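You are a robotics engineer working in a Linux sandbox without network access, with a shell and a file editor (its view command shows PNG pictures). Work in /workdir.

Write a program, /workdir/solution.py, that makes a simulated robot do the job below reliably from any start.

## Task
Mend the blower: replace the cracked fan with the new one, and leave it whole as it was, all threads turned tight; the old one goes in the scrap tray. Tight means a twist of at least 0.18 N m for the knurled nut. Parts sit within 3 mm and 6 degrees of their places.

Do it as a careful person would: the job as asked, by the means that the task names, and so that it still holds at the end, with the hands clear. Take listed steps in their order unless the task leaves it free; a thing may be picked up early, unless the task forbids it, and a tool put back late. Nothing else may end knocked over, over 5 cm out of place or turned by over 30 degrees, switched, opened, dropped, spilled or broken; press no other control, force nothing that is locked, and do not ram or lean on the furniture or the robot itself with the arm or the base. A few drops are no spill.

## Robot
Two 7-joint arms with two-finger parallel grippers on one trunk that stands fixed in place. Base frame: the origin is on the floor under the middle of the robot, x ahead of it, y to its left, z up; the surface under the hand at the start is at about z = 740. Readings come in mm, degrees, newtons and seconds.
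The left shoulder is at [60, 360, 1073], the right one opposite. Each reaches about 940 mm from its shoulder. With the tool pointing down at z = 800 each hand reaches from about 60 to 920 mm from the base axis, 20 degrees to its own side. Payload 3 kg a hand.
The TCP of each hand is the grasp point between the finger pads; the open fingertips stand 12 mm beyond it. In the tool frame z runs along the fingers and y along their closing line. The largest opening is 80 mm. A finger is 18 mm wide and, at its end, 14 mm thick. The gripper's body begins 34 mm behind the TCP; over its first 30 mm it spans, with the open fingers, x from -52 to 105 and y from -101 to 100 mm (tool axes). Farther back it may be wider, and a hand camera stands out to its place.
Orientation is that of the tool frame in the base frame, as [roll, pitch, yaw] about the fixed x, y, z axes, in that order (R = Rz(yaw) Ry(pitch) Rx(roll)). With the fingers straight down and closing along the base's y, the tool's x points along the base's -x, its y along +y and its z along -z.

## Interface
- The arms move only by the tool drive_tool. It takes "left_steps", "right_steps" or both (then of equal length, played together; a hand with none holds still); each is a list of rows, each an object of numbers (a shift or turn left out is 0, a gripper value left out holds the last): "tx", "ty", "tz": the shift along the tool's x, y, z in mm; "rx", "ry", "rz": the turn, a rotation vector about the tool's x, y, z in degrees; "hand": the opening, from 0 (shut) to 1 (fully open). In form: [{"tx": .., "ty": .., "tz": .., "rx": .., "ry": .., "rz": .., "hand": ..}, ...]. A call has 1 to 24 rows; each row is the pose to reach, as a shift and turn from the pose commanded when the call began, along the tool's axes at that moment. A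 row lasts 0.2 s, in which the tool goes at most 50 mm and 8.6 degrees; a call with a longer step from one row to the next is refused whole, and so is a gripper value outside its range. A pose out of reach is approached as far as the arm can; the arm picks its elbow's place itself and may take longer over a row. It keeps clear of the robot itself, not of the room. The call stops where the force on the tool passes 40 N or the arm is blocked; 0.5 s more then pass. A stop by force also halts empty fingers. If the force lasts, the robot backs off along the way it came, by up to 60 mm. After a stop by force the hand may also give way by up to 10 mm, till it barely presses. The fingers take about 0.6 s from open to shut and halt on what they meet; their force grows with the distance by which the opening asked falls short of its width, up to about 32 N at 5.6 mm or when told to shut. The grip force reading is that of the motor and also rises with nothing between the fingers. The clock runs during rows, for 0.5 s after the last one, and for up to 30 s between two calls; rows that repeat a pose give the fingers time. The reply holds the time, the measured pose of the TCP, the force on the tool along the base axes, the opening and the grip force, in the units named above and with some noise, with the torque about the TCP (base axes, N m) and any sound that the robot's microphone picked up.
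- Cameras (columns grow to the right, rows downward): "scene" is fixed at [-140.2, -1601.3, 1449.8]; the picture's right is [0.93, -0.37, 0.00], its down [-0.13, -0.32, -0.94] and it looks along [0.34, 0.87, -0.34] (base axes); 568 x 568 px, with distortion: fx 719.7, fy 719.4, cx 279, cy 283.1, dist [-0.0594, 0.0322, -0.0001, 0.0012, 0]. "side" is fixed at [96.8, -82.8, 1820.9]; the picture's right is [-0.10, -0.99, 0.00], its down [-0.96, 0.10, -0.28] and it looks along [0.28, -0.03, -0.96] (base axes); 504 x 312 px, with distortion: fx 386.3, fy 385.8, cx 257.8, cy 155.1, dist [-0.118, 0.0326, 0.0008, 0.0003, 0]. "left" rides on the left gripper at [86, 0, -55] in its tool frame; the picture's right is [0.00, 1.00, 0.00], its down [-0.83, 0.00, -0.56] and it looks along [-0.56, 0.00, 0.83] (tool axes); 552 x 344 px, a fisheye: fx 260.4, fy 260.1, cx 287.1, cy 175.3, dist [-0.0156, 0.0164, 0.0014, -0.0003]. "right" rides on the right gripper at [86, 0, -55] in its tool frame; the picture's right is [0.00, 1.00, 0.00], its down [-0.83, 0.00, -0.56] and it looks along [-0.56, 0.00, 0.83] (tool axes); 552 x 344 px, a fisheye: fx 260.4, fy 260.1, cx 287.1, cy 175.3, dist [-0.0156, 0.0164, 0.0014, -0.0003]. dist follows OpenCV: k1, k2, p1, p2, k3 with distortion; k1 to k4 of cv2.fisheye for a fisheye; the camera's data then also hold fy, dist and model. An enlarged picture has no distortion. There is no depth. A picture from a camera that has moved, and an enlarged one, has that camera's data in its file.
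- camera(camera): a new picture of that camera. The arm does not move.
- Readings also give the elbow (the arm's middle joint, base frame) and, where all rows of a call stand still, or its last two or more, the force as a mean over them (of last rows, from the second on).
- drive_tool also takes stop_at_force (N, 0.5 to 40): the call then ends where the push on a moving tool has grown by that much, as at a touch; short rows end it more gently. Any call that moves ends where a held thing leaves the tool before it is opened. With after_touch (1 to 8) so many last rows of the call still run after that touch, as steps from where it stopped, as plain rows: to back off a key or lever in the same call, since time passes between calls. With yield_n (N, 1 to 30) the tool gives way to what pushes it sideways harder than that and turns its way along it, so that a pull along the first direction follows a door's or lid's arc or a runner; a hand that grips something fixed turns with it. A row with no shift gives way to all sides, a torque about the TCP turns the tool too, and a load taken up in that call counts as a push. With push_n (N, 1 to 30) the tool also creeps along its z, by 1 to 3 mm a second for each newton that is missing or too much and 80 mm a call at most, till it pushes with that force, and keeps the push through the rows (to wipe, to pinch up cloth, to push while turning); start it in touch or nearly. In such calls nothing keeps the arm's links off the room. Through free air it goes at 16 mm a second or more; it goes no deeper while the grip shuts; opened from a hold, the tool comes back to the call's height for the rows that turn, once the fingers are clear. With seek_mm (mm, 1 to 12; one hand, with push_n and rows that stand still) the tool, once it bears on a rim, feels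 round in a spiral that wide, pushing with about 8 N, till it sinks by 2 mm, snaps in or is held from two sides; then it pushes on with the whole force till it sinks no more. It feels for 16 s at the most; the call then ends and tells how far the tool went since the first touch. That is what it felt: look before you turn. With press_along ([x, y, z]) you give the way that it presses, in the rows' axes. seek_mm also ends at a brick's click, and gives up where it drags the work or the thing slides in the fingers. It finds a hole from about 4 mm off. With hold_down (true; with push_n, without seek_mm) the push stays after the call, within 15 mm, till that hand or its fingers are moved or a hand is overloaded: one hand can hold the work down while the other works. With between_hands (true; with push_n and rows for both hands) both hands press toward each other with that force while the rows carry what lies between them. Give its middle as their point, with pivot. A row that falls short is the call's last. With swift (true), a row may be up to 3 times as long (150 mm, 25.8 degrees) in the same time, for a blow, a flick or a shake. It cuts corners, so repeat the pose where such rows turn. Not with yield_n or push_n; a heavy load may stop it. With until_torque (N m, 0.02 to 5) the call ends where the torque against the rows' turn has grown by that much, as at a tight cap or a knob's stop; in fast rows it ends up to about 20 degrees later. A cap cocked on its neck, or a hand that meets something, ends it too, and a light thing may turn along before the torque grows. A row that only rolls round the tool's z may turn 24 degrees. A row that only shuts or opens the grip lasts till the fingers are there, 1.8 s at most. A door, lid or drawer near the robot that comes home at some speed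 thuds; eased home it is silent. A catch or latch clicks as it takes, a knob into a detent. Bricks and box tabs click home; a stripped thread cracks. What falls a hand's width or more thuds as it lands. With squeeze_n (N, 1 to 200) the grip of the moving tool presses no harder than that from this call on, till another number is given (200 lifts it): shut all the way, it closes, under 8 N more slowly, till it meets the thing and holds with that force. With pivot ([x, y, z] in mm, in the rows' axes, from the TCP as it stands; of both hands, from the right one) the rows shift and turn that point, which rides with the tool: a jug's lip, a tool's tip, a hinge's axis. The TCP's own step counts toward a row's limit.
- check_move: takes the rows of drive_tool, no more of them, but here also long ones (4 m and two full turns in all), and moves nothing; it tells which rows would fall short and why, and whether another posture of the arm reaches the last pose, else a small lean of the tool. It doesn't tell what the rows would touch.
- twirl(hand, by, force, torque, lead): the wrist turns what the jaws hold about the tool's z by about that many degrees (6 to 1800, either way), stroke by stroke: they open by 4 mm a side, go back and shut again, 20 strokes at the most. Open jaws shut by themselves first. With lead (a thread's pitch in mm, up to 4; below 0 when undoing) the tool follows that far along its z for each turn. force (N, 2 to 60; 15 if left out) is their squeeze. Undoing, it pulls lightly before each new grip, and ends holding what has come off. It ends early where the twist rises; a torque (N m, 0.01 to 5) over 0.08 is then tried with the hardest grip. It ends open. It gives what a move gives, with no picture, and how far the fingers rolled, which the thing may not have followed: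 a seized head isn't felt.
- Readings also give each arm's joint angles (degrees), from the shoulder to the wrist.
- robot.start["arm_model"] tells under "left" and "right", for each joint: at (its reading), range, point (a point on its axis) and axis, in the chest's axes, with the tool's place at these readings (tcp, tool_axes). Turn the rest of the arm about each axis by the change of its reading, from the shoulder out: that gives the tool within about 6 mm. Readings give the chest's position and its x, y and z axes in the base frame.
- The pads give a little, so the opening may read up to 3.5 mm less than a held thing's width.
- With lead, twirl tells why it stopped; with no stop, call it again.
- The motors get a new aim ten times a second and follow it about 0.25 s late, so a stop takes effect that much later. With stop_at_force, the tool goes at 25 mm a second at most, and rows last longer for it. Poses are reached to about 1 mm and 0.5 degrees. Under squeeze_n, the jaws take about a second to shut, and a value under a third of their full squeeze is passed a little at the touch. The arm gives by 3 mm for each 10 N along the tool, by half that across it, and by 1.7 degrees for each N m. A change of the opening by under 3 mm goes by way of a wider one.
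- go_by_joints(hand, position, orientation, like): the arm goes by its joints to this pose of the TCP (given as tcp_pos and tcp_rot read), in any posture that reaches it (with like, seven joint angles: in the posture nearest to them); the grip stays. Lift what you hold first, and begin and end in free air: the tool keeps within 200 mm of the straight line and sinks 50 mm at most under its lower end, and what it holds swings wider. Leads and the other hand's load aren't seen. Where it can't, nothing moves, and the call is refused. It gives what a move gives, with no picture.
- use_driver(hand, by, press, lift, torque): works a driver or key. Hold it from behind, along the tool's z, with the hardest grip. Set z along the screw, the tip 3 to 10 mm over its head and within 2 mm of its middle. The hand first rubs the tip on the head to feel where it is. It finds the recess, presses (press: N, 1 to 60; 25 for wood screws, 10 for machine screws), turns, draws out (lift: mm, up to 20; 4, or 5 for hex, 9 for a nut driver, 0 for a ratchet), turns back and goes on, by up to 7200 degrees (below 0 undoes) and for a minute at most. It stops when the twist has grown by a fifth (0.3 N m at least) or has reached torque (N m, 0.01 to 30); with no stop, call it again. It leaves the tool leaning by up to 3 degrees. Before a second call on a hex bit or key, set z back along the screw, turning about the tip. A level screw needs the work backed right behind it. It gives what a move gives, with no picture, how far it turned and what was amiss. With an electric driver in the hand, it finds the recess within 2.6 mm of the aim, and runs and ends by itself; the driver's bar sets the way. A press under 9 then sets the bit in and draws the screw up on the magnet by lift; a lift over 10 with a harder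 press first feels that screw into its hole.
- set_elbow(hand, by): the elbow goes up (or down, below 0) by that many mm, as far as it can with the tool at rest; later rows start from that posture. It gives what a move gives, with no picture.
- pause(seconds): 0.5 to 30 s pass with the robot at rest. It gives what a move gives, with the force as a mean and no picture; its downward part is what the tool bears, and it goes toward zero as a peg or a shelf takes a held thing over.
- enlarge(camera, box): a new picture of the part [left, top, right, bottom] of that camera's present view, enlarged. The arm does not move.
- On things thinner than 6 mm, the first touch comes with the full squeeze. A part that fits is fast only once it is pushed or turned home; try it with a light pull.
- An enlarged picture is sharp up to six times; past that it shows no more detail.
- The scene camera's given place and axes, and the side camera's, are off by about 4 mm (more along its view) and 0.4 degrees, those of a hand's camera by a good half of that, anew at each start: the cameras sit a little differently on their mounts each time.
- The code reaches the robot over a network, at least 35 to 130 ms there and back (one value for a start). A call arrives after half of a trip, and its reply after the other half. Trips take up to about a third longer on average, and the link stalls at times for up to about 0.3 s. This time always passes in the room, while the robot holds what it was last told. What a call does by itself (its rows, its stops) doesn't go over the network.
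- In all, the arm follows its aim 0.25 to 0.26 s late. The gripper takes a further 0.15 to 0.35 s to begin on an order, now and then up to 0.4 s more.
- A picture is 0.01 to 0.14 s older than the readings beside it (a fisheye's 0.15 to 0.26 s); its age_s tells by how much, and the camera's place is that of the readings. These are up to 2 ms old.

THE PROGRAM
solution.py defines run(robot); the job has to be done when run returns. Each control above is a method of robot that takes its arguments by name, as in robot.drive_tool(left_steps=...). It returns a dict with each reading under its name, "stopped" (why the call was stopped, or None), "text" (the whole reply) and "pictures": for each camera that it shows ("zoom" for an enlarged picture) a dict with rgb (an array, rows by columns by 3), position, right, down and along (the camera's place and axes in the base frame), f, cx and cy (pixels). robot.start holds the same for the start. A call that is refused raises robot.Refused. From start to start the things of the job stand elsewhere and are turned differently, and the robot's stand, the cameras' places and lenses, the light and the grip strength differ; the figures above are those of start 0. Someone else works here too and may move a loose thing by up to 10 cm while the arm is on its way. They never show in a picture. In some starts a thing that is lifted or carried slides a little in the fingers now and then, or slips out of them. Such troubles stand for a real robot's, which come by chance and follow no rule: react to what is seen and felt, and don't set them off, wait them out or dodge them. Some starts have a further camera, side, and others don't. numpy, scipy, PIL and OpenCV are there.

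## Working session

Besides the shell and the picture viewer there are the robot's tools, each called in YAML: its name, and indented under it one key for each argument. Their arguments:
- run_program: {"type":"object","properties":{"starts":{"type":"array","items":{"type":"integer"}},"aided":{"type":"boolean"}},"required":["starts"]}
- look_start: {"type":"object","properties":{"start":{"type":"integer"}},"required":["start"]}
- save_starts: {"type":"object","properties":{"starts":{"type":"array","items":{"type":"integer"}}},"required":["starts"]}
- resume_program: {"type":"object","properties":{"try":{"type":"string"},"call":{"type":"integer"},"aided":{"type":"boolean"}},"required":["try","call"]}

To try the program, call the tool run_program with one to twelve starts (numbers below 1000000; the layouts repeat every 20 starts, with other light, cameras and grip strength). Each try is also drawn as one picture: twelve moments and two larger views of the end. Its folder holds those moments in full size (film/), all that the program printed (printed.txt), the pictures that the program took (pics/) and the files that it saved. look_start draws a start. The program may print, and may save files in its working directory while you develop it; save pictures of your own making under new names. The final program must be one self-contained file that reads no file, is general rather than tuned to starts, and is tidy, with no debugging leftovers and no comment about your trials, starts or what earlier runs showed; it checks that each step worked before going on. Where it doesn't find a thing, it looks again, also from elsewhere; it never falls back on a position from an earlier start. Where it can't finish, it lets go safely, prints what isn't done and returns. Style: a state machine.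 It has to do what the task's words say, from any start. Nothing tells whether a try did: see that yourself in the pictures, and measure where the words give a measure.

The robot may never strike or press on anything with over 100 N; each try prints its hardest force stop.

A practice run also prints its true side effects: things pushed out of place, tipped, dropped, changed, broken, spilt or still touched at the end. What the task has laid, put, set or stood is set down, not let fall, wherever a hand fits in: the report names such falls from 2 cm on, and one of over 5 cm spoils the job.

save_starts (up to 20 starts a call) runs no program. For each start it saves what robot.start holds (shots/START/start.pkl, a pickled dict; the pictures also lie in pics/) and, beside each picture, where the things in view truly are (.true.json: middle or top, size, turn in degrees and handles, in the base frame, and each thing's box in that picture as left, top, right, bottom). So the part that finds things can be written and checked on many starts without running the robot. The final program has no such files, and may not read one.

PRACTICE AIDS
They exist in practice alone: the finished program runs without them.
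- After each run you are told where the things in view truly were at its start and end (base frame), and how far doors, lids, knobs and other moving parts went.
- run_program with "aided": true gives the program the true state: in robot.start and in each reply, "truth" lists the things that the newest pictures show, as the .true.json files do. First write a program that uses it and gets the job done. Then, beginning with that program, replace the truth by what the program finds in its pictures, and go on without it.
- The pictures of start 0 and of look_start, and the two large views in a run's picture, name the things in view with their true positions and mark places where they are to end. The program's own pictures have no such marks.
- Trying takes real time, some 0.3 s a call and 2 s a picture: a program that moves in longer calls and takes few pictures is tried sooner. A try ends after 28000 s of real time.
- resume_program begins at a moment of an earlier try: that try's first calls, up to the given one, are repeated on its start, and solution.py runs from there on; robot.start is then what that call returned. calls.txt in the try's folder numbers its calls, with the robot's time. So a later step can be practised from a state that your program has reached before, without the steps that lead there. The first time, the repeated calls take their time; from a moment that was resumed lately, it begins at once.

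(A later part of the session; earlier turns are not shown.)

run_program:
  starts: [401,402,403,404,405,406,407,408,409,410,411,412]

```text
start 401: the program ran to its end; ended at 427 s after 259 calls; force stops 0; side effects: none; picture: runs/038_start401/film.png
truly, at the start (base frame, mm): fan housing middle [445.0, 58.0, 796.0], turned -61.0 degrees; fan middle [509.0, 408.0, 758.0], turned 29.0 degrees; knurled nut middle [445.0, 58.0, 839.0], turned -61.0 degrees; fan guard middle [445.0, 58.0, 858.0], turned -61.0 degrees; cracked fan middle [442.0, 54.0, 814.0], turned -61.0 degrees; scrap top [466.0, -334.0, 744.0], turned -119.0 degrees; scrap tray middle [466.0, -334.0, 755.0], turned -119.0 degrees; leaflet middle [797.0, -60.0, 873.0], turned -96.0 degrees
truly, at the end (base frame, mm): fan housing middle [444.0, 57.0, 796.0], turned -60.0 degrees; fan middle [441.0, 53.0, 814.0], turned -61.0 degrees; knurled nut middle [444.0, 57.0, 839.0], turned 79.0 degrees; fan guard middle [444.0, 57.0, 858.0], turned -61.0 degrees; cracked fan middle [467.0, -339.0, 762.0], turned -65.0 degrees; scrap top [466.0, -334.0, 744.0], turned -119.0 degrees; scrap tray middle [466.0, -334.0, 755.0], turned -119.0 degrees
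The blower is mended.

start 402: the program ran to its end; ended at 439 s after 244 calls; force stops 0; side effects: none; picture: runs/038_start402/film.png
truly, at the start (base frame, mm): fan housing middle [433.0, 16.0, 796.0], turned -44.0 degrees; fan middle [531.0, 382.0, 758.0], turned 10.0 degrees; knurled nut middle [433.0, 16.0, 839.0], turned -44.0 degrees; fan guard middle [433.0, 16.0, 858.0], turned -44.0 degrees; cracked fan middle [432.0, 11.0, 814.0], turned -44.0 degrees; scrap top [456.0, -294.0, 744.0], turned -90.0 degrees; scrap tray middle [456.0, -294.0, 755.0], turned -90.0 degrees; leaflet middle [733.0, 23.0, 873.0], turned -83.0 degrees
truly, at the end (base frame, mm): fan housing middle [433.0, 18.0, 796.0], turned -43.0 degrees; fan middle [431.0, 13.0, 814.0], turned -46.0 degrees; knurled nut middle [433.0, 18.0, 839.0], turned 73.0 degrees; fan guard middle [433.0, 18.0, 858.0], turned -44.0 degrees; cracked fan middle [458.0, -292.0, 762.0], turned -43.0 degrees; scrap top [456.0, -294.0, 744.0], turned -90.0 degrees; scrap tray middle [456.0, -294.0, 755.0], turned -90.0 degrees
The blower is mended.

start 403: the program ran to its end; ended at 428 s after 259 calls; force stops 0; side effects: none; picture: runs/038_start403/film.png
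truly, at the start (base frame, mm): fan housing middle [635.0, -44.0, 796.0], turned -66.0 degrees; fan middle [691.0, 288.0, 758.0], turned 170.0 degrees; knurled nut middle [635.0, -44.0, 839.0], turned -66.0 degrees; fan guard middle [635.0, -44.0, 858.0], turned -66.0 degrees; cracked fan middle [632.0, -48.0, 814.0], turned -66.0 degrees; scrap top [503.0, -381.0, 744.0], turned -93.0 degrees; scrap tray middle [503.0, -381.0, 755.0], turned -93.0 degrees
truly, at the end (base frame, mm): fan housing middle [634.0, -43.0, 796.0], turned -66.0 degrees; fan middle [632.0, -38.0, 814.0], turned 173.0 degrees; knurled nut middle [634.0, -43.0, 839.0], turned 14.0 degrees; fan guard middle [634.0, -43.0, 858.0], turned -66.0 degrees; cracked fan middle [499.0, -385.0, 762.0], turned -65.0 degrees; scrap top [503.0, -381.0, 744.0], turned -93.0 degrees; scrap tray middle [503.0, -381.0, 755.0], turned -93.0 degrees
The blower is mended.

start 404: the program ran to its end; ended at 440 s after 273 calls; force stops 0; side effects: none; picture: runs/038_start404/film.png
truly, at the start (base frame, mm): fan housing middle [520.0, 113.0, 796.0], turned -67.0 degrees; fan middle [438.0, 379.0, 758.0], turned -21.0 degrees; knurled nut middle [520.0, 113.0, 839.0], turned -67.0 degrees; fan guard middle [520.0, 113.0, 858.0], turned -67.0 degrees; cracked fan middle [516.0, 109.0, 814.0], turned -67.0 degrees; scrap top [443.0, -267.0, 744.0], turned -105.0 degrees; leaflet middle [790.0, -59.0, 873.0], turned -89.0 degrees; scrap tray middle [443.0, -267.0, 755.0], turned -105.0 degrees
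truly, at the end (base frame, mm): fan housing middle [520.0, 117.0, 796.0], turned -67.0 degrees; fan middle [516.0, 114.0, 814.0], turned -69.0 degrees; knurled nut middle [520.0, 117.0, 839.0], turned 63.0 degrees; fan guard middle [520.0, 117.0, 858.0], turned -67.0 degrees; cracked fan middle [441.0, -271.0, 762.0], turned -72.0 degrees; scrap top [443.0, -267.0, 744.0], turned -105.0 degrees; scrap tray middle [443.0, -267.0, 755.0], turned -105.0 degrees
Could not lay the cracked fan in the scrap tray: the cracked fan has left the fingers.
The blower is mended.

start 405: the program ran to its end; ended at 485 s after 284 calls; force stops 0; side effects: none; picture: runs/038_start405/film.png
truly, at the start (base frame, mm): fan housing middle [443.0, -81.0, 796.0], turned -141.0 degrees; fan middle [606.0, 186.0, 758.0], turned -96.0 degrees; knurled nut middle [443.0, -81.0, 839.0], turned -141.0 degrees; fan guard middle [443.0, -81.0, 858.0], turned -141.0 degrees; cracked fan middle [439.0, -79.0, 814.0], turned -141.0 degrees; scrap top [478.0, -397.0, 744.0], turned -123.0 degrees; scrap tray middle [478.0, -397.0, 755.0], turned -123.0 degrees; leaflet middle [769.0, -158.0, 873.0], turned -91.0 degrees
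truly, at the end (base frame, mm): fan housing middle [443.0, -78.0, 796.0], turned -140.0 degrees; fan middle [439.0, -76.0, 814.0], turned -146.0 degrees; knurled nut middle [443.0, -78.0, 839.0], turned -2.0 degrees; fan guard middle [443.0, -78.0, 858.0], turned -140.0 degrees; cracked fan middle [472.0, -394.0, 762.0], turned -154.0 degrees; scrap top [478.0, -397.0, 744.0], turned -123.0 degrees; scrap tray middle [478.0, -397.0, 755.0], turned -123.0 degrees
Could not lay the cracked fan in the scrap tray: the cracked fan has left the fingers.
The blower is mended.

start 406: the program ran to its end; ended at 458 s after 263 calls; force stops 0; side effects: none; picture: runs/038_start406/film.png
truly, at the start (base frame, mm): fan housing middle [441.0, -133.0, 796.0], turned -93.0 degrees; fan middle [453.0, 201.0, 758.0], turned -10.0 degrees; knurled nut middle [441.0, -133.0, 839.0], turned -93.0 degrees; fan guard middle [441.0, -133.0, 858.0], turned -93.0 degrees; cracked fan middle [436.0, -135.0, 814.0], turned -93.0 degrees; scrap top [437.0, -418.0, 744.0], turned -75.0 degrees; scrap tray middle [437.0, -418.0, 755.0], turned -75.0 degrees; leaflet middle [776.0, -195.0, 873.0], turned -100.0 degrees
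truly, at the end (base frame, mm): fan housing middle [440.0, -131.0, 796.0], turned -94.0 degrees; fan middle [435.0, -134.0, 814.0], turned -91.0 degrees; knurled nut middle [440.0, -131.0, 839.0], turned 4.0 degrees; fan guard middle [440.0, -131.0, 858.0], turned -94.0 degrees; cracked fan middle [433.0, -420.0, 762.0], turned -93.0 degrees; scrap top [437.0, -418.0, 744.0], turned -75.0 degrees; scrap tray middle [437.0, -418.0, 755.0], turned -75.0 degrees
The blower is mended.

start 407: the program ran to its end; ended at 444 s after 259 calls; force stops 0; side effects: none; picture: runs/038_start407/film.png
truly, at the start (base frame, mm): fan housing middle [519.0, -190.0, 796.0], turned -73.0 degrees; fan middle [491.0, 80.0, 758.0], turned 165.0 degrees; knurled nut middle [519.0, -190.0, 839.0], turned -73.0 degrees; fan guard middle [519.0, -190.0, 858.0], turned -73.0 degrees; cracked fan middle [515.0, -194.0, 814.0], turned -73.0 degrees; scrap top [534.0, -455.0, 744.0], turned -93.0 degrees; scrap tray middle [534.0, -455.0, 755.0], turned -93.0 degrees
truly, at the end (base frame, mm): fan housing middle [518.0, -192.0, 796.0], turned -73.0 degrees; fan middle [516.0, -186.0, 814.0], turned 167.0 degrees; knurled nut middle [518.0, -192.0, 839.0], turned 52.0 degrees; fan guard middle [518.0, -192.0, 858.0], turned -73.0 degrees; cracked fan middle [530.0, -461.0, 762.0], turned -72.0 degrees; scrap top [534.0, -455.0, 744.0], turned -93.0 degrees; scrap tray middle [534.0, -455.0, 755.0], turned -93.0 degrees
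The blower is mended.

start 408: the program ran to its end; ended at 448 s after 263 calls; force stops 0; side effects: none; picture: runs/038_start408/film.png
truly, at the start (base frame, mm): fan housing middle [544.0, 31.0, 796.0], turned -93.0 degrees; fan middle [685.0, 448.0, 758.0], turned -124.0 degrees; knurled nut middle [544.0, 31.0, 839.0], turned -93.0 degrees; fan guard middle [544.0, 31.0, 858.0], turned -93.0 degrees; cracked fan middle [539.0, 29.0, 814.0], turned -93.0 degrees; scrap top [621.0, -260.0, 744.0], turned -82.0 degrees; scrap tray middle [621.0, -260.0, 755.0], turned -82.0 degrees
truly, at the end (base frame, mm): fan housing middle [545.0, 31.0, 796.0], turned -93.0 degrees; fan middle [545.0, 36.0, 814.0], turned 148.0 degrees; knurled nut middle [545.0, 31.0, 839.0], turned -16.0 degrees; fan guard middle [545.0, 31.0, 858.0], turned -93.0 degrees; cracked fan middle [618.0, -261.0, 762.0], turned -93.0 degrees; scrap top [621.0, -260.0, 744.0], turned -82.0 degrees; scrap tray middle [621.0, -260.0, 755.0], turned -82.0 degrees
The blower is mended.

start 409: the program ran to its end; ended at 427 s after 256 calls; force stops 0; side effects: none; picture: runs/038_start409/film.png
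truly, at the start (base frame, mm): fan housing middle [411.0, -46.0, 796.0], turned -107.0 degrees; fan middle [461.0, 323.0, 758.0], turned -152.0 degrees; knurled nut middle [411.0, -46.0, 839.0], turned -107.0 degrees; fan guard middle [411.0, -46.0, 858.0], turned -107.0 degrees; cracked fan middle [406.0, -47.0, 814.0], turned -107.0 degrees; scrap top [398.0, -344.0, 744.0], turned -66.0 degrees; leaflet middle [715.0, -1.0, 873.0], turned -99.0 degrees; scrap tray middle [398.0, -344.0, 755.0], turned -66.0 degrees
truly, at the end (base frame, mm): fan housing middle [412.0, -46.0, 796.0], turned -105.0 degrees; fan middle [413.0, -41.0, 814.0], turned 136.0 degrees; knurled nut middle [412.0, -46.0, 839.0], turned 9.0 degrees; fan guard middle [412.0, -46.0, 858.0], turned -105.0 degrees; cracked fan middle [392.0, -334.0, 762.0], turned -107.0 degrees; scrap top [398.0, -344.0, 744.0], turned -66.0 degrees; scrap tray middle [398.0, -344.0, 755.0], turned -66.0 degrees
The blower is mended.

start 410: the program ran to its end; ended at 472 s after 272 calls; force stops 0; side effects: none; picture: runs/038_start410/film.png
truly, at the start (base frame, mm): fan housing middle [412.0, -124.0, 796.0], turned -87.0 degrees; fan middle [521.0, 149.0, 758.0], turned 88.0 degrees; knurled nut middle [412.0, -124.0, 839.0], turned -87.0 degrees; fan guard middle [412.0, -124.0, 858.0], turned -87.0 degrees; cracked fan middle [408.0, -126.0, 814.0], turned -87.0 degrees; scrap top [410.0, -491.0, 744.0], turned -114.0 degrees; scrap tray middle [410.0, -491.0, 755.0], turned -114.0 degrees; leaflet middle [724.0, -255.0, 873.0], turned -103.0 degrees
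truly, at the end (base frame, mm): fan housing middle [409.0, -125.0, 796.0], turned -88.0 degrees; fan middle [414.0, -128.0, 814.0], turned 26.0 degrees; knurled nut middle [409.0, -125.0, 839.0], turned 45.0 degrees; fan guard middle [409.0, -125.0, 858.0], turned -88.0 degrees; cracked fan middle [406.0, -496.0, 762.0], turned -87.0 degrees; scrap top [410.0, -491.0, 744.0], turned -114.0 degrees; scrap tray middle [410.0, -491.0, 755.0], turned -114.0 degrees; leaflet middle [724.0, -255.0, 873.0], turned -103.0 degrees
Could not bring the guard to the housing: the guard has left the fingers.
The blower is mended.

start 411: the program ran to its end; ended at 461 s after 269 calls; force stops 0; side effects: none; picture: runs/038_start411/film.png
truly, at the start (base frame, mm): fan housing middle [441.0, -37.0, 796.0], turned -93.0 degrees; fan middle [417.0, 242.0, 758.0], turned 14.0 degrees; knurled nut middle [441.0, -37.0, 839.0], turned -93.0 degrees; fan guard middle [441.0, -37.0, 858.0], turned -93.0 degrees; cracked fan middle [436.0, -40.0, 814.0], turned -93.0 degrees; scrap top [408.0, -332.0, 744.0], turned -94.0 degrees; scrap tray middle [408.0, -332.0, 755.0], turned -94.0 degrees; leaflet middle [731.0, -66.0, 873.0], turned -99.0 degrees
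truly, at the end (base frame, mm): fan housing middle [440.0, -39.0, 796.0], turned -93.0 degrees; fan middle [445.0, -42.0, 814.0], turned 27.0 degrees; knurled nut middle [440.0, -39.0, 839.0], turned 17.0 degrees; fan guard middle [440.0, -39.0, 858.0], turned -93.0 degrees; cracked fan middle [403.0, -335.0, 762.0], turned -93.0 degrees; scrap top [408.0, -332.0, 744.0], turned -94.0 degrees; scrap tray middle [408.0, -332.0, 755.0], turned -94.0 degrees
Could not lay the nut aside: the nut has left the fingers.
Could not lay the nut aside: the right hand was stopped: stopped in row 1 (right hand): the held thing left the tool; the commanded pose is now the measured one.
Could not bring the nut to the shaft: the nut has left the fingers.
The blower is mended.

start 412: the program ran to its end; ended at 429 s after 258 calls; force stops 0; side effects: none; picture: runs/038_start412/film.png
truly, at the start (base frame, mm): fan housing middle [448.0, -40.0, 796.0], turned -90.0 degrees; fan middle [602.0, 271.0, 758.0], turned -109.0 degrees; knurled nut middle [448.0, -40.0, 839.0], turned -90.0 degrees; fan guard middle [448.0, -40.0, 858.0], turned -90.0 degrees; cracked fan middle [443.0, -42.0, 814.0], turned -90.0 degrees; scrap top [412.0, -332.0, 744.0], turned -92.0 degrees; leaflet middle [706.0, -97.0, 873.0], turned -95.0 degrees; scrap tray middle [412.0, -332.0, 755.0], turned -92.0 degrees
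truly, at the end (base frame, mm): fan housing middle [449.0, -38.0, 796.0], turned -89.0 degrees; fan middle [444.0, -40.0, 814.0], turned -89.0 degrees; knurled nut middle [449.0, -38.0, 839.0], turned 36.0 degrees; fan guard middle [449.0, -38.0, 858.0], turned -90.0 degrees; cracked fan middle [407.0, -331.0, 762.0], turned -90.0 degrees; scrap top [412.0, -332.0, 744.0], turned -92.0 degrees; scrap tray middle [412.0, -332.0, 755.0], turned -92.0 degrees
The blower is mended.
```

```bash
cd /workdir; md5sum solution.py; ls runs/038_start411
```

```text
847e65ec43e2502bfb397d3bd81890aa  solution.py
calls.txt
film
film.png
pics
printed.txt
solution.py
```

View /workdir/runs/038_start411/film.png

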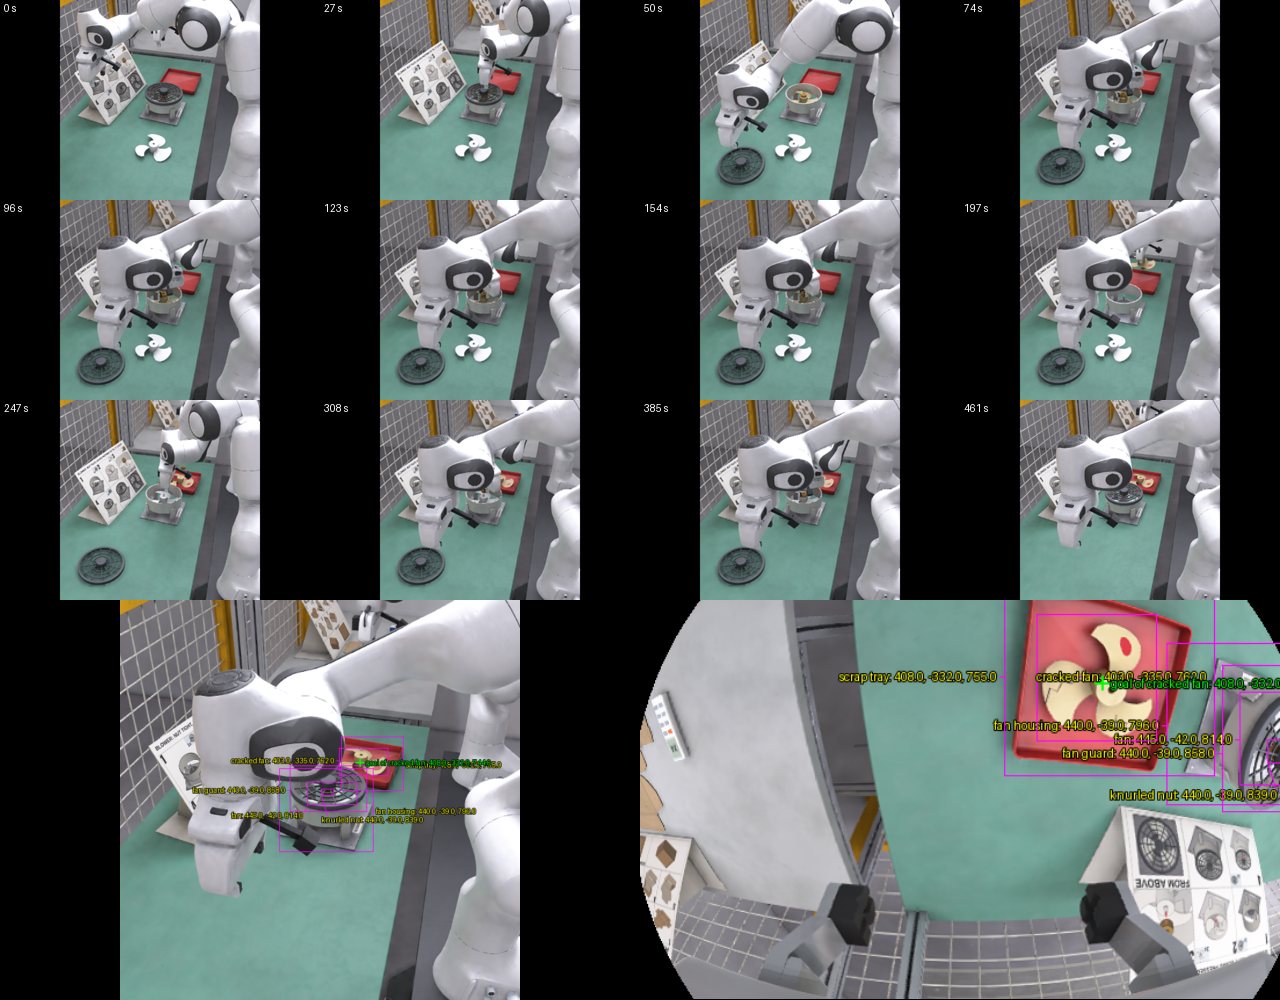

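run_program:
  starts: [413,414,415,416,417,418,419,420,523,527,530,536]

```text
start 413: the program ran to its end; ended at 434 s after 248 calls; force stops 0; side effects: none; picture: runs/039_start413/film.png
truly, at the start (base frame, mm): fan housing middle [547.0, -16.0, 796.0], turned -77.0 degrees; fan middle [504.0, 293.0, 758.0], turned -116.0 degrees; knurled nut middle [547.0, -16.0, 839.0], turned -77.0 degrees; fan guard middle [547.0, -16.0, 858.0], turned -77.0 degrees; cracked fan middle [543.0, -19.0, 814.0], turned -77.0 degrees; scrap top [490.0, -367.0, 744.0], turned -68.0 degrees; scrap tray middle [490.0, -367.0, 755.0], turned -68.0 degrees; leaflet middle [831.0, -10.0, 873.0], turned -96.0 degrees
truly, at the end (base frame, mm): fan housing middle [546.0, -15.0, 796.0], turned -77.0 degrees; fan middle [544.0, -10.0, 814.0], turned 163.0 degrees; knurled nut middle [546.0, -15.0, 839.0], turned 41.0 degrees; fan guard middle [546.0, -15.0, 858.0], turned -77.0 degrees; cracked fan middle [486.0, -372.0, 762.0], turned -75.0 degrees; scrap top [490.0, -367.0, 744.0], turned -68.0 degrees; scrap tray middle [490.0, -367.0, 755.0], turned -68.0 degrees
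The blower is mended.

start 414: the program ran to its end; ended at 762 s after 471 calls; force stops 0; side effects: none; picture: runs/039_start414/film.png
truly, at the start (base frame, mm): fan housing middle [494.0, 74.0, 796.0], turned -48.0 degrees; fan middle [589.0, 406.0, 758.0], turned -71.0 degrees; knurled nut middle [494.0, 74.0, 839.0], turned -48.0 degrees; fan guard middle [494.0, 74.0, 858.0], turned -48.0 degrees; cracked fan middle [492.0, 69.0, 814.0], turned -48.0 degrees; scrap top [651.0, -246.0, 744.0], turned -88.0 degrees; scrap tray middle [651.0, -246.0, 755.0], turned -88.0 degrees
truly, at the end (base frame, mm): fan housing middle [493.0, 72.0, 796.0], turned -48.0 degrees; fan middle [488.0, 70.0, 814.0], turned -93.0 degrees; knurled nut middle [441.0, -158.0, 754.0], turned 143.0 degrees; fan guard middle [455.0, 565.0, 754.0], turned -48.0 degrees; cracked fan middle [652.0, -251.0, 762.0], turned -49.0 degrees; scrap top [651.0, -246.0, 744.0], turned -88.0 degrees
Could not bring the nut to the shaft: the nut has left the fingers.
Could not bring the nut to the shaft: the nut has left the fingers.
Could not bring the nut to the shaft: the right hand was stopped: stopped in row 1 (right hand): the held thing left the tool; the commanded pose is now the measured one.
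Could not run the nut down: the nut does not come to its seat.
Could not start the nut on its thread: the nut does not meet the shaft.
Could not start the nut on its thread: the nut does not meet the shaft.
Could not bring the nut to the shaft: the nut has left the fingers.
Could not start the nut on its thread: the nut does not meet the shaft.
Could not start the nut on its thread: the nut has left the fingers.
Could not start the nut on its thread: the right hand was stopped: stopped in row 2 (right hand): the held thing left the tool; the commanded pose is now the measured one.
Not done: start the nut on its thread; run the nut down; tighten the nut; pick up the guard; bring the guard to the housing; press the guard on.

start 415: the program ran to its end; ended at 457 s after 245 calls; force stops 0; side effects: none; picture: runs/039_start415/film.png
truly, at the start (base frame, mm): fan housing middle [458.0, -130.0, 796.0], turned -122.0 degrees; fan middle [649.0, 138.0, 758.0], turned -147.0 degrees; knurled nut middle [458.0, -130.0, 839.0], turned -122.0 degrees; fan guard middle [458.0, -130.0, 858.0], turned -122.0 degrees; cracked fan middle [453.0, -130.0, 814.0], turned -122.0 degrees; scrap top [499.0, -477.0, 744.0], turned -105.0 degrees; scrap tray middle [499.0, -477.0, 755.0], turned -105.0 degrees; leaflet middle [793.0, -241.0, 873.0], turned -101.0 degrees
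truly, at the end (base frame, mm): fan housing middle [457.0, -132.0, 796.0], turned -122.0 degrees; fan middle [452.0, -132.0, 814.0], turned -116.0 degrees; knurled nut middle [457.0, -132.0, 839.0], turned -45.0 degrees; fan guard middle [457.0, -132.0, 858.0], turned -123.0 degrees; cracked fan middle [492.0, -475.0, 762.0], turned -121.0 degrees; scrap top [499.0, -477.0, 744.0], turned -105.0 degrees; scrap tray middle [499.0, -477.0, 755.0], turned -105.0 degrees
The blower is mended.

start 416: the program ran to its end; ended at 413 s after 234 calls; force stops 0; side effects: none; picture: runs/039_start416/film.png
truly, at the start (base frame, mm): fan housing middle [440.0, 54.0, 796.0], turned -115.0 degrees; fan middle [630.0, 321.0, 758.0], turned -72.0 degrees; knurled nut middle [440.0, 54.0, 839.0], turned -115.0 degrees; fan guard middle [440.0, 54.0, 858.0], turned -115.0 degrees; cracked fan middle [435.0, 54.0, 814.0], turned -115.0 degrees; scrap top [462.0, -263.0, 744.0], turned -115.0 degrees; leaflet middle [760.0, -21.0, 873.0], turned -85.0 degrees; scrap tray middle [462.0, -263.0, 755.0], turned -115.0 degrees
truly, at the end (base frame, mm): fan housing middle [438.0, 54.0, 796.0], turned -114.0 degrees; fan middle [433.0, 54.0, 814.0], turned -111.0 degrees; knurled nut middle [438.0, 54.0, 839.0], turned 10.0 degrees; fan guard middle [438.0, 54.0, 858.0], turned -115.0 degrees; cracked fan middle [457.0, -265.0, 762.0], turned -114.0 degrees; scrap top [462.0, -263.0, 744.0], turned -115.0 degrees; scrap tray middle [462.0, -263.0, 755.0], turned -115.0 degrees
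The blower is mended.

start 417: the program ran to its end; ended at 1254 s after 756 calls; force stops 0; side effects: none; picture: runs/039_start417/film.png
truly, at the start (base frame, mm): fan housing middle [462.0, -23.0, 796.0], turned -83.0 degrees; fan middle [677.0, 200.0, 758.0], turned -5.0 degrees; knurled nut middle [462.0, -23.0, 839.0], turned -83.0 degrees; fan guard middle [462.0, -23.0, 858.0], turned -83.0 degrees; cracked fan middle [457.0, -26.0, 814.0], turned -83.0 degrees; scrap top [486.0, -279.0, 744.0], turned -93.0 degrees; scrap tray middle [486.0, -279.0, 755.0], turned -93.0 degrees; leaflet middle [757.0, -237.0, 873.0], turned -98.0 degrees
truly, at the end (base frame, mm): 
Could not lay the guard aside: the guard has left the fingers.
Could not bring the nut to the shaft: the nut has left the fingers.
Could not start the nut on its thread: the nut does not meet the shaft.
Could not start the nut on its thread: the nut does not meet the shaft.
Could not start the nut on its thread: the nut does not meet the shaft.
Could not run the nut down: the nut does not come to its seat.
Could not start the nut on its thread: the thread does not catch.
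Could not start the nut on its thread: the nut does not meet the shaft.
Could not start the nut on its thread: the thread does not catch.
Could not start the nut on its thread: the thread does not catch.
Could not run the nut down: the nut does not come to its seat.
Not done: run the nut down; tighten the nut; pick up the guard; bring the guard to the housing; press the guard on.

start 418: the program ran to its end; ended at 424 s after 247 calls; force stops 0; side effects: none; picture: runs/039_start418/film.png
truly, at the start (base frame, mm): fan housing middle [510.0, -59.0, 796.0], turned -86.0 degrees; fan middle [528.0, 232.0, 758.0], turned 37.0 degrees; knurled nut middle [510.0, -59.0, 839.0], turned -86.0 degrees; fan guard middle [510.0, -59.0, 858.0], turned -86.0 degrees; cracked fan middle [506.0, -62.0, 814.0], turned -86.0 degrees; scrap top [433.0, -346.0, 744.0], turned -79.0 degrees; leaflet middle [779.0, -3.0, 873.0], turned -94.0 degrees; scrap tray middle [433.0, -346.0, 755.0], turned -79.0 degrees
truly, at the end (base frame, mm): fan housing middle [509.0, -60.0, 796.0], turned -85.0 degrees; fan middle [514.0, -63.0, 814.0], turned 35.0 degrees; knurled nut middle [509.0, -60.0, 839.0], turned 68.0 degrees; fan guard middle [509.0, -60.0, 858.0], turned -85.0 degrees; cracked fan middle [430.0, -352.0, 762.0], turned -85.0 degrees; scrap top [433.0, -346.0, 744.0], turned -79.0 degrees; scrap tray middle [433.0, -346.0, 755.0], turned -79.0 degrees
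The blower is mended.

start 419: the program ran to its end; ended at 418 s after 249 calls; force stops 0; side effects: none; picture: runs/039_start419/film.png
truly, at the start (base frame, mm): fan housing middle [413.0, 65.0, 796.0], turned -51.0 degrees; fan middle [525.0, 387.0, 758.0], turned 39.0 degrees; knurled nut middle [413.0, 65.0, 839.0], turned -51.0 degrees; fan guard middle [413.0, 65.0, 858.0], turned -51.0 degrees; cracked fan middle [411.0, 60.0, 814.0], turned -51.0 degrees; scrap top [489.0, -292.0, 744.0], turned -97.0 degrees; leaflet middle [738.0, -109.0, 873.0], turned -86.0 degrees; scrap tray middle [489.0, -292.0, 755.0], turned -97.0 degrees
truly, at the end (base frame, mm): fan housing middle [412.0, 65.0, 796.0], turned -51.0 degrees; fan middle [417.0, 65.0, 814.0], turned 67.0 degrees; knurled nut middle [412.0, 65.0, 839.0], turned 83.0 degrees; fan guard middle [412.0, 65.0, 858.0], turned -50.0 degrees; cracked fan middle [487.0, -295.0, 762.0], turned -50.0 degrees; scrap top [489.0, -292.0, 744.0], turned -97.0 degrees; scrap tray middle [489.0, -292.0, 755.0], turned -97.0 degrees
The blower is mended.

start 420: the program ran to its end; ended at 442 s after 259 calls; force stops 0; side effects: none; picture: runs/039_start420/film.png
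truly, at the start (base frame, mm): fan housing middle [418.0, -18.0, 796.0], turned -91.0 degrees; fan middle [405.0, 229.0, 758.0], turned -69.0 degrees; knurled nut middle [418.0, -18.0, 839.0], turned -91.0 degrees; fan guard middle [418.0, -18.0, 858.0], turned -91.0 degrees; cracked fan middle [413.0, -20.0, 814.0], turned -91.0 degrees; scrap top [415.0, -377.0, 744.0], turned -110.0 degrees; leaflet middle [725.0, -114.0, 873.0], turned -78.0 degrees; scrap tray middle [415.0, -377.0, 755.0], turned -110.0 degrees
truly, at the end (base frame, mm): fan housing middle [416.0, -18.0, 796.0], turned -90.0 degrees; fan middle [411.0, -20.0, 814.0], turned -90.0 degrees; knurled nut middle [416.0, -18.0, 839.0], turned 40.0 degrees; fan guard middle [416.0, -18.0, 858.0], turned -89.0 degrees; cracked fan middle [413.0, -381.0, 762.0], turned -90.0 degrees; scrap top [415.0, -377.0, 744.0], turned -110.0 degrees; scrap tray middle [415.0, -377.0, 755.0], turned -110.0 degrees
The blower is mended.

start 523: the program ran to its end; ended at 438 s after 260 calls; force stops 0; side effects: none; picture: runs/039_start523/film.png
truly, at the start (base frame, mm): fan housing middle [635.0, -44.0, 796.0], turned -66.0 degrees; fan middle [691.0, 288.0, 758.0], turned 170.0 degrees; knurled nut middle [635.0, -44.0, 839.0], turned -66.0 degrees; fan guard middle [635.0, -44.0, 858.0], turned -66.0 degrees; cracked fan middle [632.0, -48.0, 814.0], turned -66.0 degrees; scrap top [503.0, -382.0, 744.0], turned -93.0 degrees; scrap tray middle [503.0, -382.0, 755.0], turned -93.0 degrees; leaflet middle [925.0, -106.0, 873.0], turned -86.0 degrees
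truly, at the end (base frame, mm): fan housing middle [633.0, -46.0, 796.0], turned -67.0 degrees; fan middle [631.0, -41.0, 814.0], turned 172.0 degrees; knurled nut middle [633.0, -46.0, 839.0], turned 61.0 degrees; fan guard middle [633.0, -46.0, 858.0], turned -68.0 degrees; cracked fan middle [496.0, -384.0, 762.0], turned -68.0 degrees; scrap top [503.0, -382.0, 744.0], turned -93.0 degrees; scrap tray middle [503.0, -382.0, 755.0], turned -93.0 degrees
The blower is mended.

start 527: the program ran to its end; ended at 449 s after 268 calls; force stops 0; side effects: none; picture: runs/039_start527/film.png
truly, at the start (base frame, mm): fan housing middle [518.0, -191.0, 796.0], turned -73.0 degrees; fan middle [491.0, 80.0, 758.0], turned 165.0 degrees; knurled nut middle [518.0, -191.0, 839.0], turned -73.0 degrees; fan guard middle [518.0, -191.0, 858.0], turned -73.0 degrees; cracked fan middle [515.0, -194.0, 814.0], turned -73.0 degrees; scrap top [534.0, -455.0, 744.0], turned -93.0 degrees; scrap tray middle [534.0, -455.0, 755.0], turned -93.0 degrees; leaflet middle [827.0, -235.0, 873.0], turned -81.0 degrees
truly, at the end (base frame, mm): fan housing middle [518.0, -190.0, 796.0], turned -72.0 degrees; fan middle [517.0, -185.0, 814.0], turned 167.0 degrees; knurled nut middle [518.0, -190.0, 839.0], turned 70.0 degrees; fan guard middle [518.0, -190.0, 858.0], turned -73.0 degrees; cracked fan middle [529.0, -459.0, 762.0], turned -72.0 degrees; scrap top [534.0, -455.0, 744.0], turned -93.0 degrees; scrap tray middle [534.0, -455.0, 755.0], turned -93.0 degrees
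The blower is mended.

start 530: the program ran to its end; ended at 494 s after 290 calls; force stops 0; side effects: none; picture: runs/039_start530/film.png
truly, at the start (base frame, mm): fan housing middle [412.0, -124.0, 796.0], turned -87.0 degrees; fan middle [521.0, 149.0, 758.0], turned 88.0 degrees; knurled nut middle [412.0, -124.0, 839.0], turned -87.0 degrees; fan guard middle [412.0, -124.0, 858.0], turned -87.0 degrees; cracked fan middle [408.0, -126.0, 814.0], turned -87.0 degrees; scrap top [410.0, -491.0, 744.0], turned -114.0 degrees; scrap tray middle [410.0, -491.0, 755.0], turned -114.0 degrees; leaflet middle [724.0, -255.0, 873.0], turned -103.0 degrees
truly, at the end (base frame, mm): fan housing middle [408.0, -123.0, 796.0], turned -88.0 degrees; fan middle [413.0, -126.0, 814.0], turned 31.0 degrees; knurled nut middle [408.0, -123.0, 839.0], turned 63.0 degrees; fan guard middle [408.0, -123.0, 858.0], turned -88.0 degrees; cracked fan middle [402.0, -495.0, 762.0], turned -83.0 degrees; scrap top [410.0, -491.0, 744.0], turned -114.0 degrees; scrap tray middle [410.0, -491.0, 755.0], turned -114.0 degrees; leaflet middle [724.0, -255.0, 873.0], turned -103.0 degrees
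The blower is mended.

start 536: the program ran to its end; ended at 504 s after 297 calls; force stops 0; side effects: none; picture: runs/039_start536/film.png
truly, at the start (base frame, mm): fan housing middle [440.0, 54.0, 796.0], turned -115.0 degrees; fan middle [630.0, 321.0, 758.0], turned -72.0 degrees; knurled nut middle [440.0, 54.0, 839.0], turned -115.0 degrees; fan guard middle [440.0, 54.0, 858.0], turned -115.0 degrees; cracked fan middle [435.0, 54.0, 814.0], turned -115.0 degrees; scrap top [462.0, -263.0, 744.0], turned -115.0 degrees; leaflet middle [760.0, -21.0, 873.0], turned -85.0 degrees; scrap tray middle [462.0, -263.0, 755.0], turned -115.0 degrees
truly, at the end (base frame, mm): fan housing middle [437.0, 51.0, 796.0], turned -115.0 degrees; fan middle [432.0, 50.0, 814.0], turned -112.0 degrees; knurled nut middle [437.0, 51.0, 839.0], turned -28.0 degrees; fan guard middle [437.0, 51.0, 858.0], turned -115.0 degrees; cracked fan middle [456.0, -265.0, 762.0], turned -114.0 degrees; scrap top [462.0, -263.0, 744.0], turned -115.0 degrees; scrap tray middle [462.0, -263.0, 755.0], turned -115.0 degrees
Could not lay the nut aside: the nut has left the fingers.
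Could not lay the nut aside: the right hand was stopped: stopped in row 1 (right hand): the held thing left the tool; the commanded pose is now the measured one.
Could not bring the new fan to the shaft: the new fan has left the fingers.
The blower is mended.
```

```bash
cd /workdir; cp solution.py /tmp/final_v1.py; cp -r src /tmp/src_v5; ls runs/039_start414/pics | grep png | tr '\n' ' '; echo; ls runs/039_start417/pics | grep png | tr '\n' ' '; cat runs/039_start414/pics/$(ls runs/039_start414/pics | grep zoom.json | tail -1) | head -c 600
```

```text
000_left.png 000_right.png 000_scene.png 000_side.png 006_left.png 007_right.png 011_left.png 014_zoom.png 018_zoom.png 021_zoom.png 024_zoom.png 040_zoom.png 046_right.png 051_zoom.png 054_zoom.png 058_zoom.png 060_zoom.png 061_right.png 133_zoom.png 138_zoom.png 147_right.png 155_zoom.png 160_zoom.png 164_zoom.png 165_left.png 176_zoom.png 188_zoom.png 189_zoom.png 193_zoom.png 197_zoom.png 208_right.png 209_zoom.png 210_zoom.png 213_right.png 214_zoom.png 218_zoom.png 223_zoom.png 232_right.png 233_zoom.png 234_zoom.png 238_right.png 239_zoom.png 240_zoom.png 243_right.png 244_zoom.png 245_zoom.png 254_right.png 255_zoom.png 256_zoom.png 259_right.png 260_zoom.png 263_zoom.png 267_zoom.png 276_zoom.png 386_right.png 387_zoom.png 388_zoom.png 391_right.png 392_zoom.png 395_zoom.png 399_zoom.png 407_zoom.png 422_right.png 423_zoom.png 424_zoom.png 427_right.png 428_zoom.png 432_zoom.png 435_zoom.png 445_zoom.png 463_right.png 464_zoom.png 465_zoom.png 468_right.png 469_zoom.png 472_zoom.png 476_zoom.png 487_right.png 488_zoom.png 489_zoom.png 492_right.png 493_zoom.png 496_zoom.png 499_zoom.png 508_zoom.png 
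000_left.png 000_right.png 000_scene.png 000_side.png 003_left.png 004_right.png 008_left.png 012_zoom.png 015_zoom.png 019_zoom.png 021_zoom.png 038_left.png 039_zoom.png 040_zoom.png 044_left.png 045_zoom.png 050_right.png 055_zoom.png 058_zoom.png 062_zoom.png 064_zoom.png 065_right.png 143_zoom.png 148_zoom.png 158_right.png 166_zoom.png 170_zoom.png 175_zoom.png 176_left.png 188_zoom.png 205_zoom.png 206_zoom.png 209_zoom.png 214_zoom.png 226_right.png 227_zoom.png 228_zoom.png 231_right.png 232_zoom.png 233_zoom.png 236_right.png 237_zoom.png 238_zoom.png 247_right.png 248_zoom.png 249_zoom.png 252_right.png 253_zoom.png 256_zoom.png 261_zoom.png 269_zoom.png 287_right.png 288_zoom.png 289_zoom.png 292_right.png 293_zoom.png 296_zoom.png 300_zoom.png 312_zoom.png 333_right.png 334_zoom.png 335_zoom.png 338_right.png 339_zoom.png 342_zoom.png 346_zoom.png 354_zoom.png 377_right.png 378_zoom.png 379_zoom.png 382_right.png 383_zoom.png 386_zoom.png 390_zoom.png 399_zoom.png 499_right.png 500_zoom.png 501_zoom.png 502_zoom.png 506_right.png 507_zoom.png 510_zoom.png 512_zoom.png 541_right.png 542_zoom.png 543_zoom.png 546_right.png 547_zoom.png 551_zoom.png 556_zoom.png 566_zoom.png 587_right.png 588_zoom.png 589_zoom.png 592_right.png 593_zoom.png 597_zoom.png 602_zoom.png 614_zoom.png 641_right.png 642_zoom.png 643_zoom.png 646_right.png 647_zoom.png 651_zoom.png 654_zoom.png 662_zoom.png 689_right.png 690_zoom.png 691_zoom.png 694_right.png 695_zoom.png 700_zoom.png 704_zoom.png 711_zoom.png {"position": [542.2, 142.8, 932.5], "right": [0.8167, -0.5771, -0.0019], "down": [-0.4757, -0.6753, 0.5637], "along": [-0.3266, -0.4595, -0.826], "f": 811.6, "cx": 292.1, "cy": -58.6, "age_s": 0.192}
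```

View /workdir/runs/039_start417/film.png

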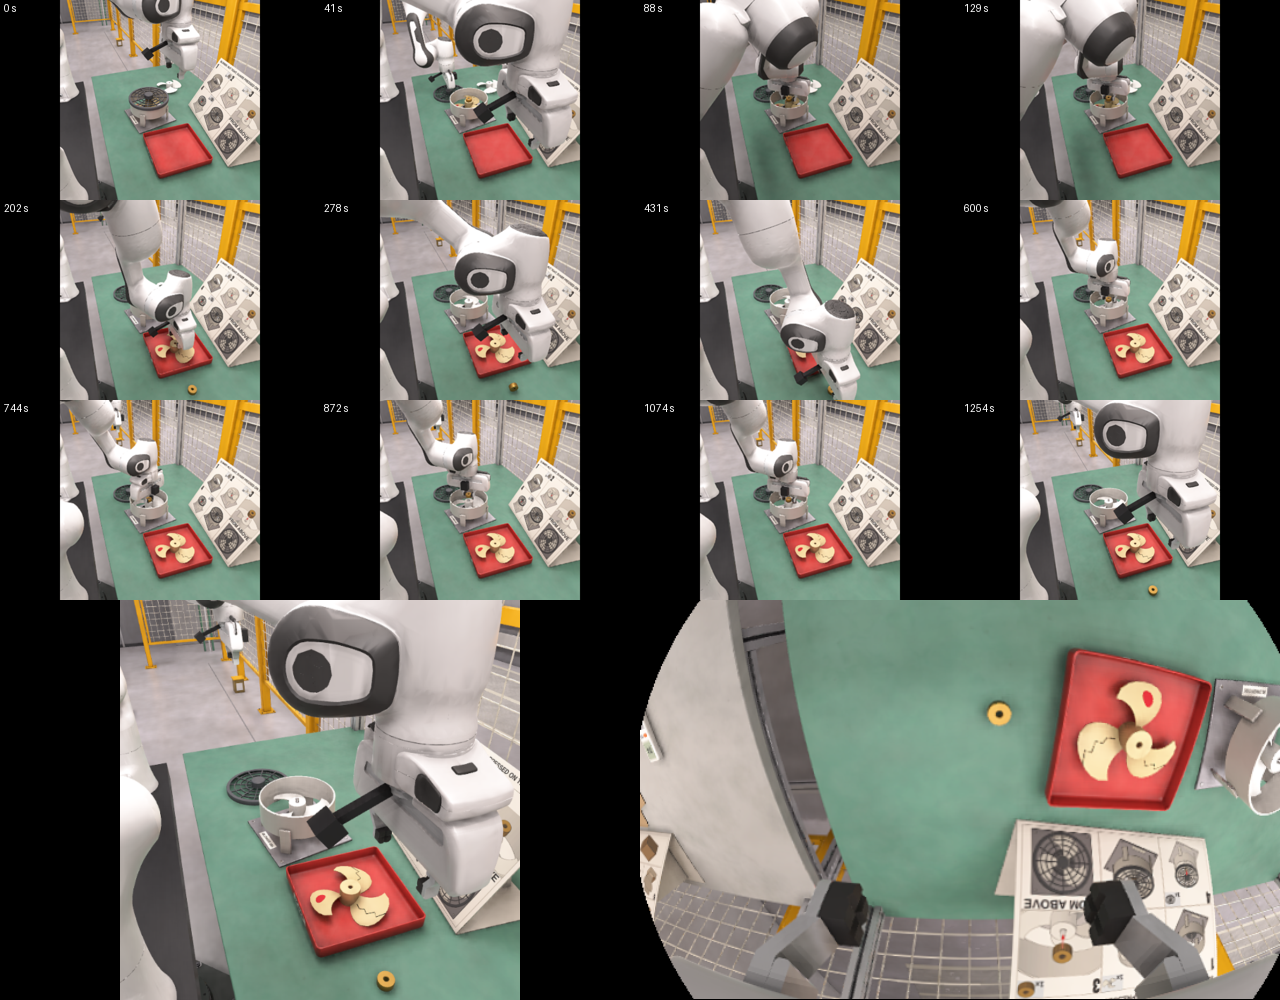

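```bash
cd /workdir; for s in 172 173 177 179; do echo -n "$s: "; grep -E "^STATE (pick_nut|start_nut|run_nut|tighten)" runs/032_start$s/log.txt | grep -oE "^STATE \w+|knurled nut \[[^;|]*" | tr '\n' ' '; echo; done; python3 - <<'E'
from PIL import Image, ImageDraw
L=[('039_start417',n) for n in ('148_zoom','214_zoom','226_right','228_zoom','249_zoom','261_zoom','269_zoom','300_zoom','312_zoom','399_zoom')]+[('039_start414',n) for n in ('138_zoom','197_zoom','210_zoom','223_zoom','234_zoom','256_zoom','267_zoom','276_zoom','399_zoom','407_zoom')]
W=Image.new('RGB',(1600,1120))
for i,(r,n) in enumerate(L):
    im=Image.open(f'runs/{r}/pics/{n}.png').convert('RGB'); im.thumbnail((320,280)); ImageDraw.Draw(im).text((4,4),r[-3:]+' '+n,fill='red'); W.paste(im,(i%5*320,i//5*280))
W.save('pics/nutfail.png')
E
```

```text
172: STATE pick_nut knurled nut [ 440. -530.  754.] -104.0 0 STATE pick_nut knurled nut [ 506. -471.  754.] -106.0 0 STATE start_nut knurled nut [445. -41. 860.] -146.0 0 STATE run_nut_down knurled nut [445. -41. 852.] -76.0 0 STATE tighten_nut knurled nut [447. -41. 846.] -156.0 0 STATE pick_nut knurled nut [446. -41. 846.] -166.0 0 STATE start_nut knurled nut [446. -41. 846.] -166.0 0 STATE run_nut_down knurled nut [447. -42. 846.] -169.0 0 STATE tighten_nut knurled nut [447. -42. 846.] -169.0 0 
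173: STATE pick_nut knurled nut [ 389. -155.  754.] 132.0 0 STATE start_nut knurled nut [545.  -8. 860.] -17.0 0 STATE run_nut_down knurled nut [544.  -9. 852.] 50.0 0 STATE tighten_nut knurled nut [544.  -8. 846.] -22.0 0 STATE pick_nut knurled nut [544.  -8. 846.] -31.0 0 STATE start_nut knurled nut [544.  -8. 846.] -31.0 0 STATE run_nut_down knurled nut [543.  -7. 846.] -36.0 0 STATE tighten_nut knurled nut [544.  -8. 846.] -36.0 0 
177: STATE pick_nut knurled nut [ 431. -465.  754.] 90.0 0 STATE start_nut knurled nut [459. -23. 861.] -40.0 0 STATE run_nut_down knurled nut [459. -24. 852.] 40.0 0 STATE tighten_nut knurled nut [459. -23. 846.] -43.0 0 
179: STATE pick_nut knurled nut [ 316. -135.  754.] -19.0 0 STATE start_nut knurled nut [410.  68. 860.] -168.0 0 STATE run_nut_down knurled nut [411.  68. 853.] -77.0 0 STATE tighten_nut knurled nut [411.  69. 846.] 158.0 0 
```

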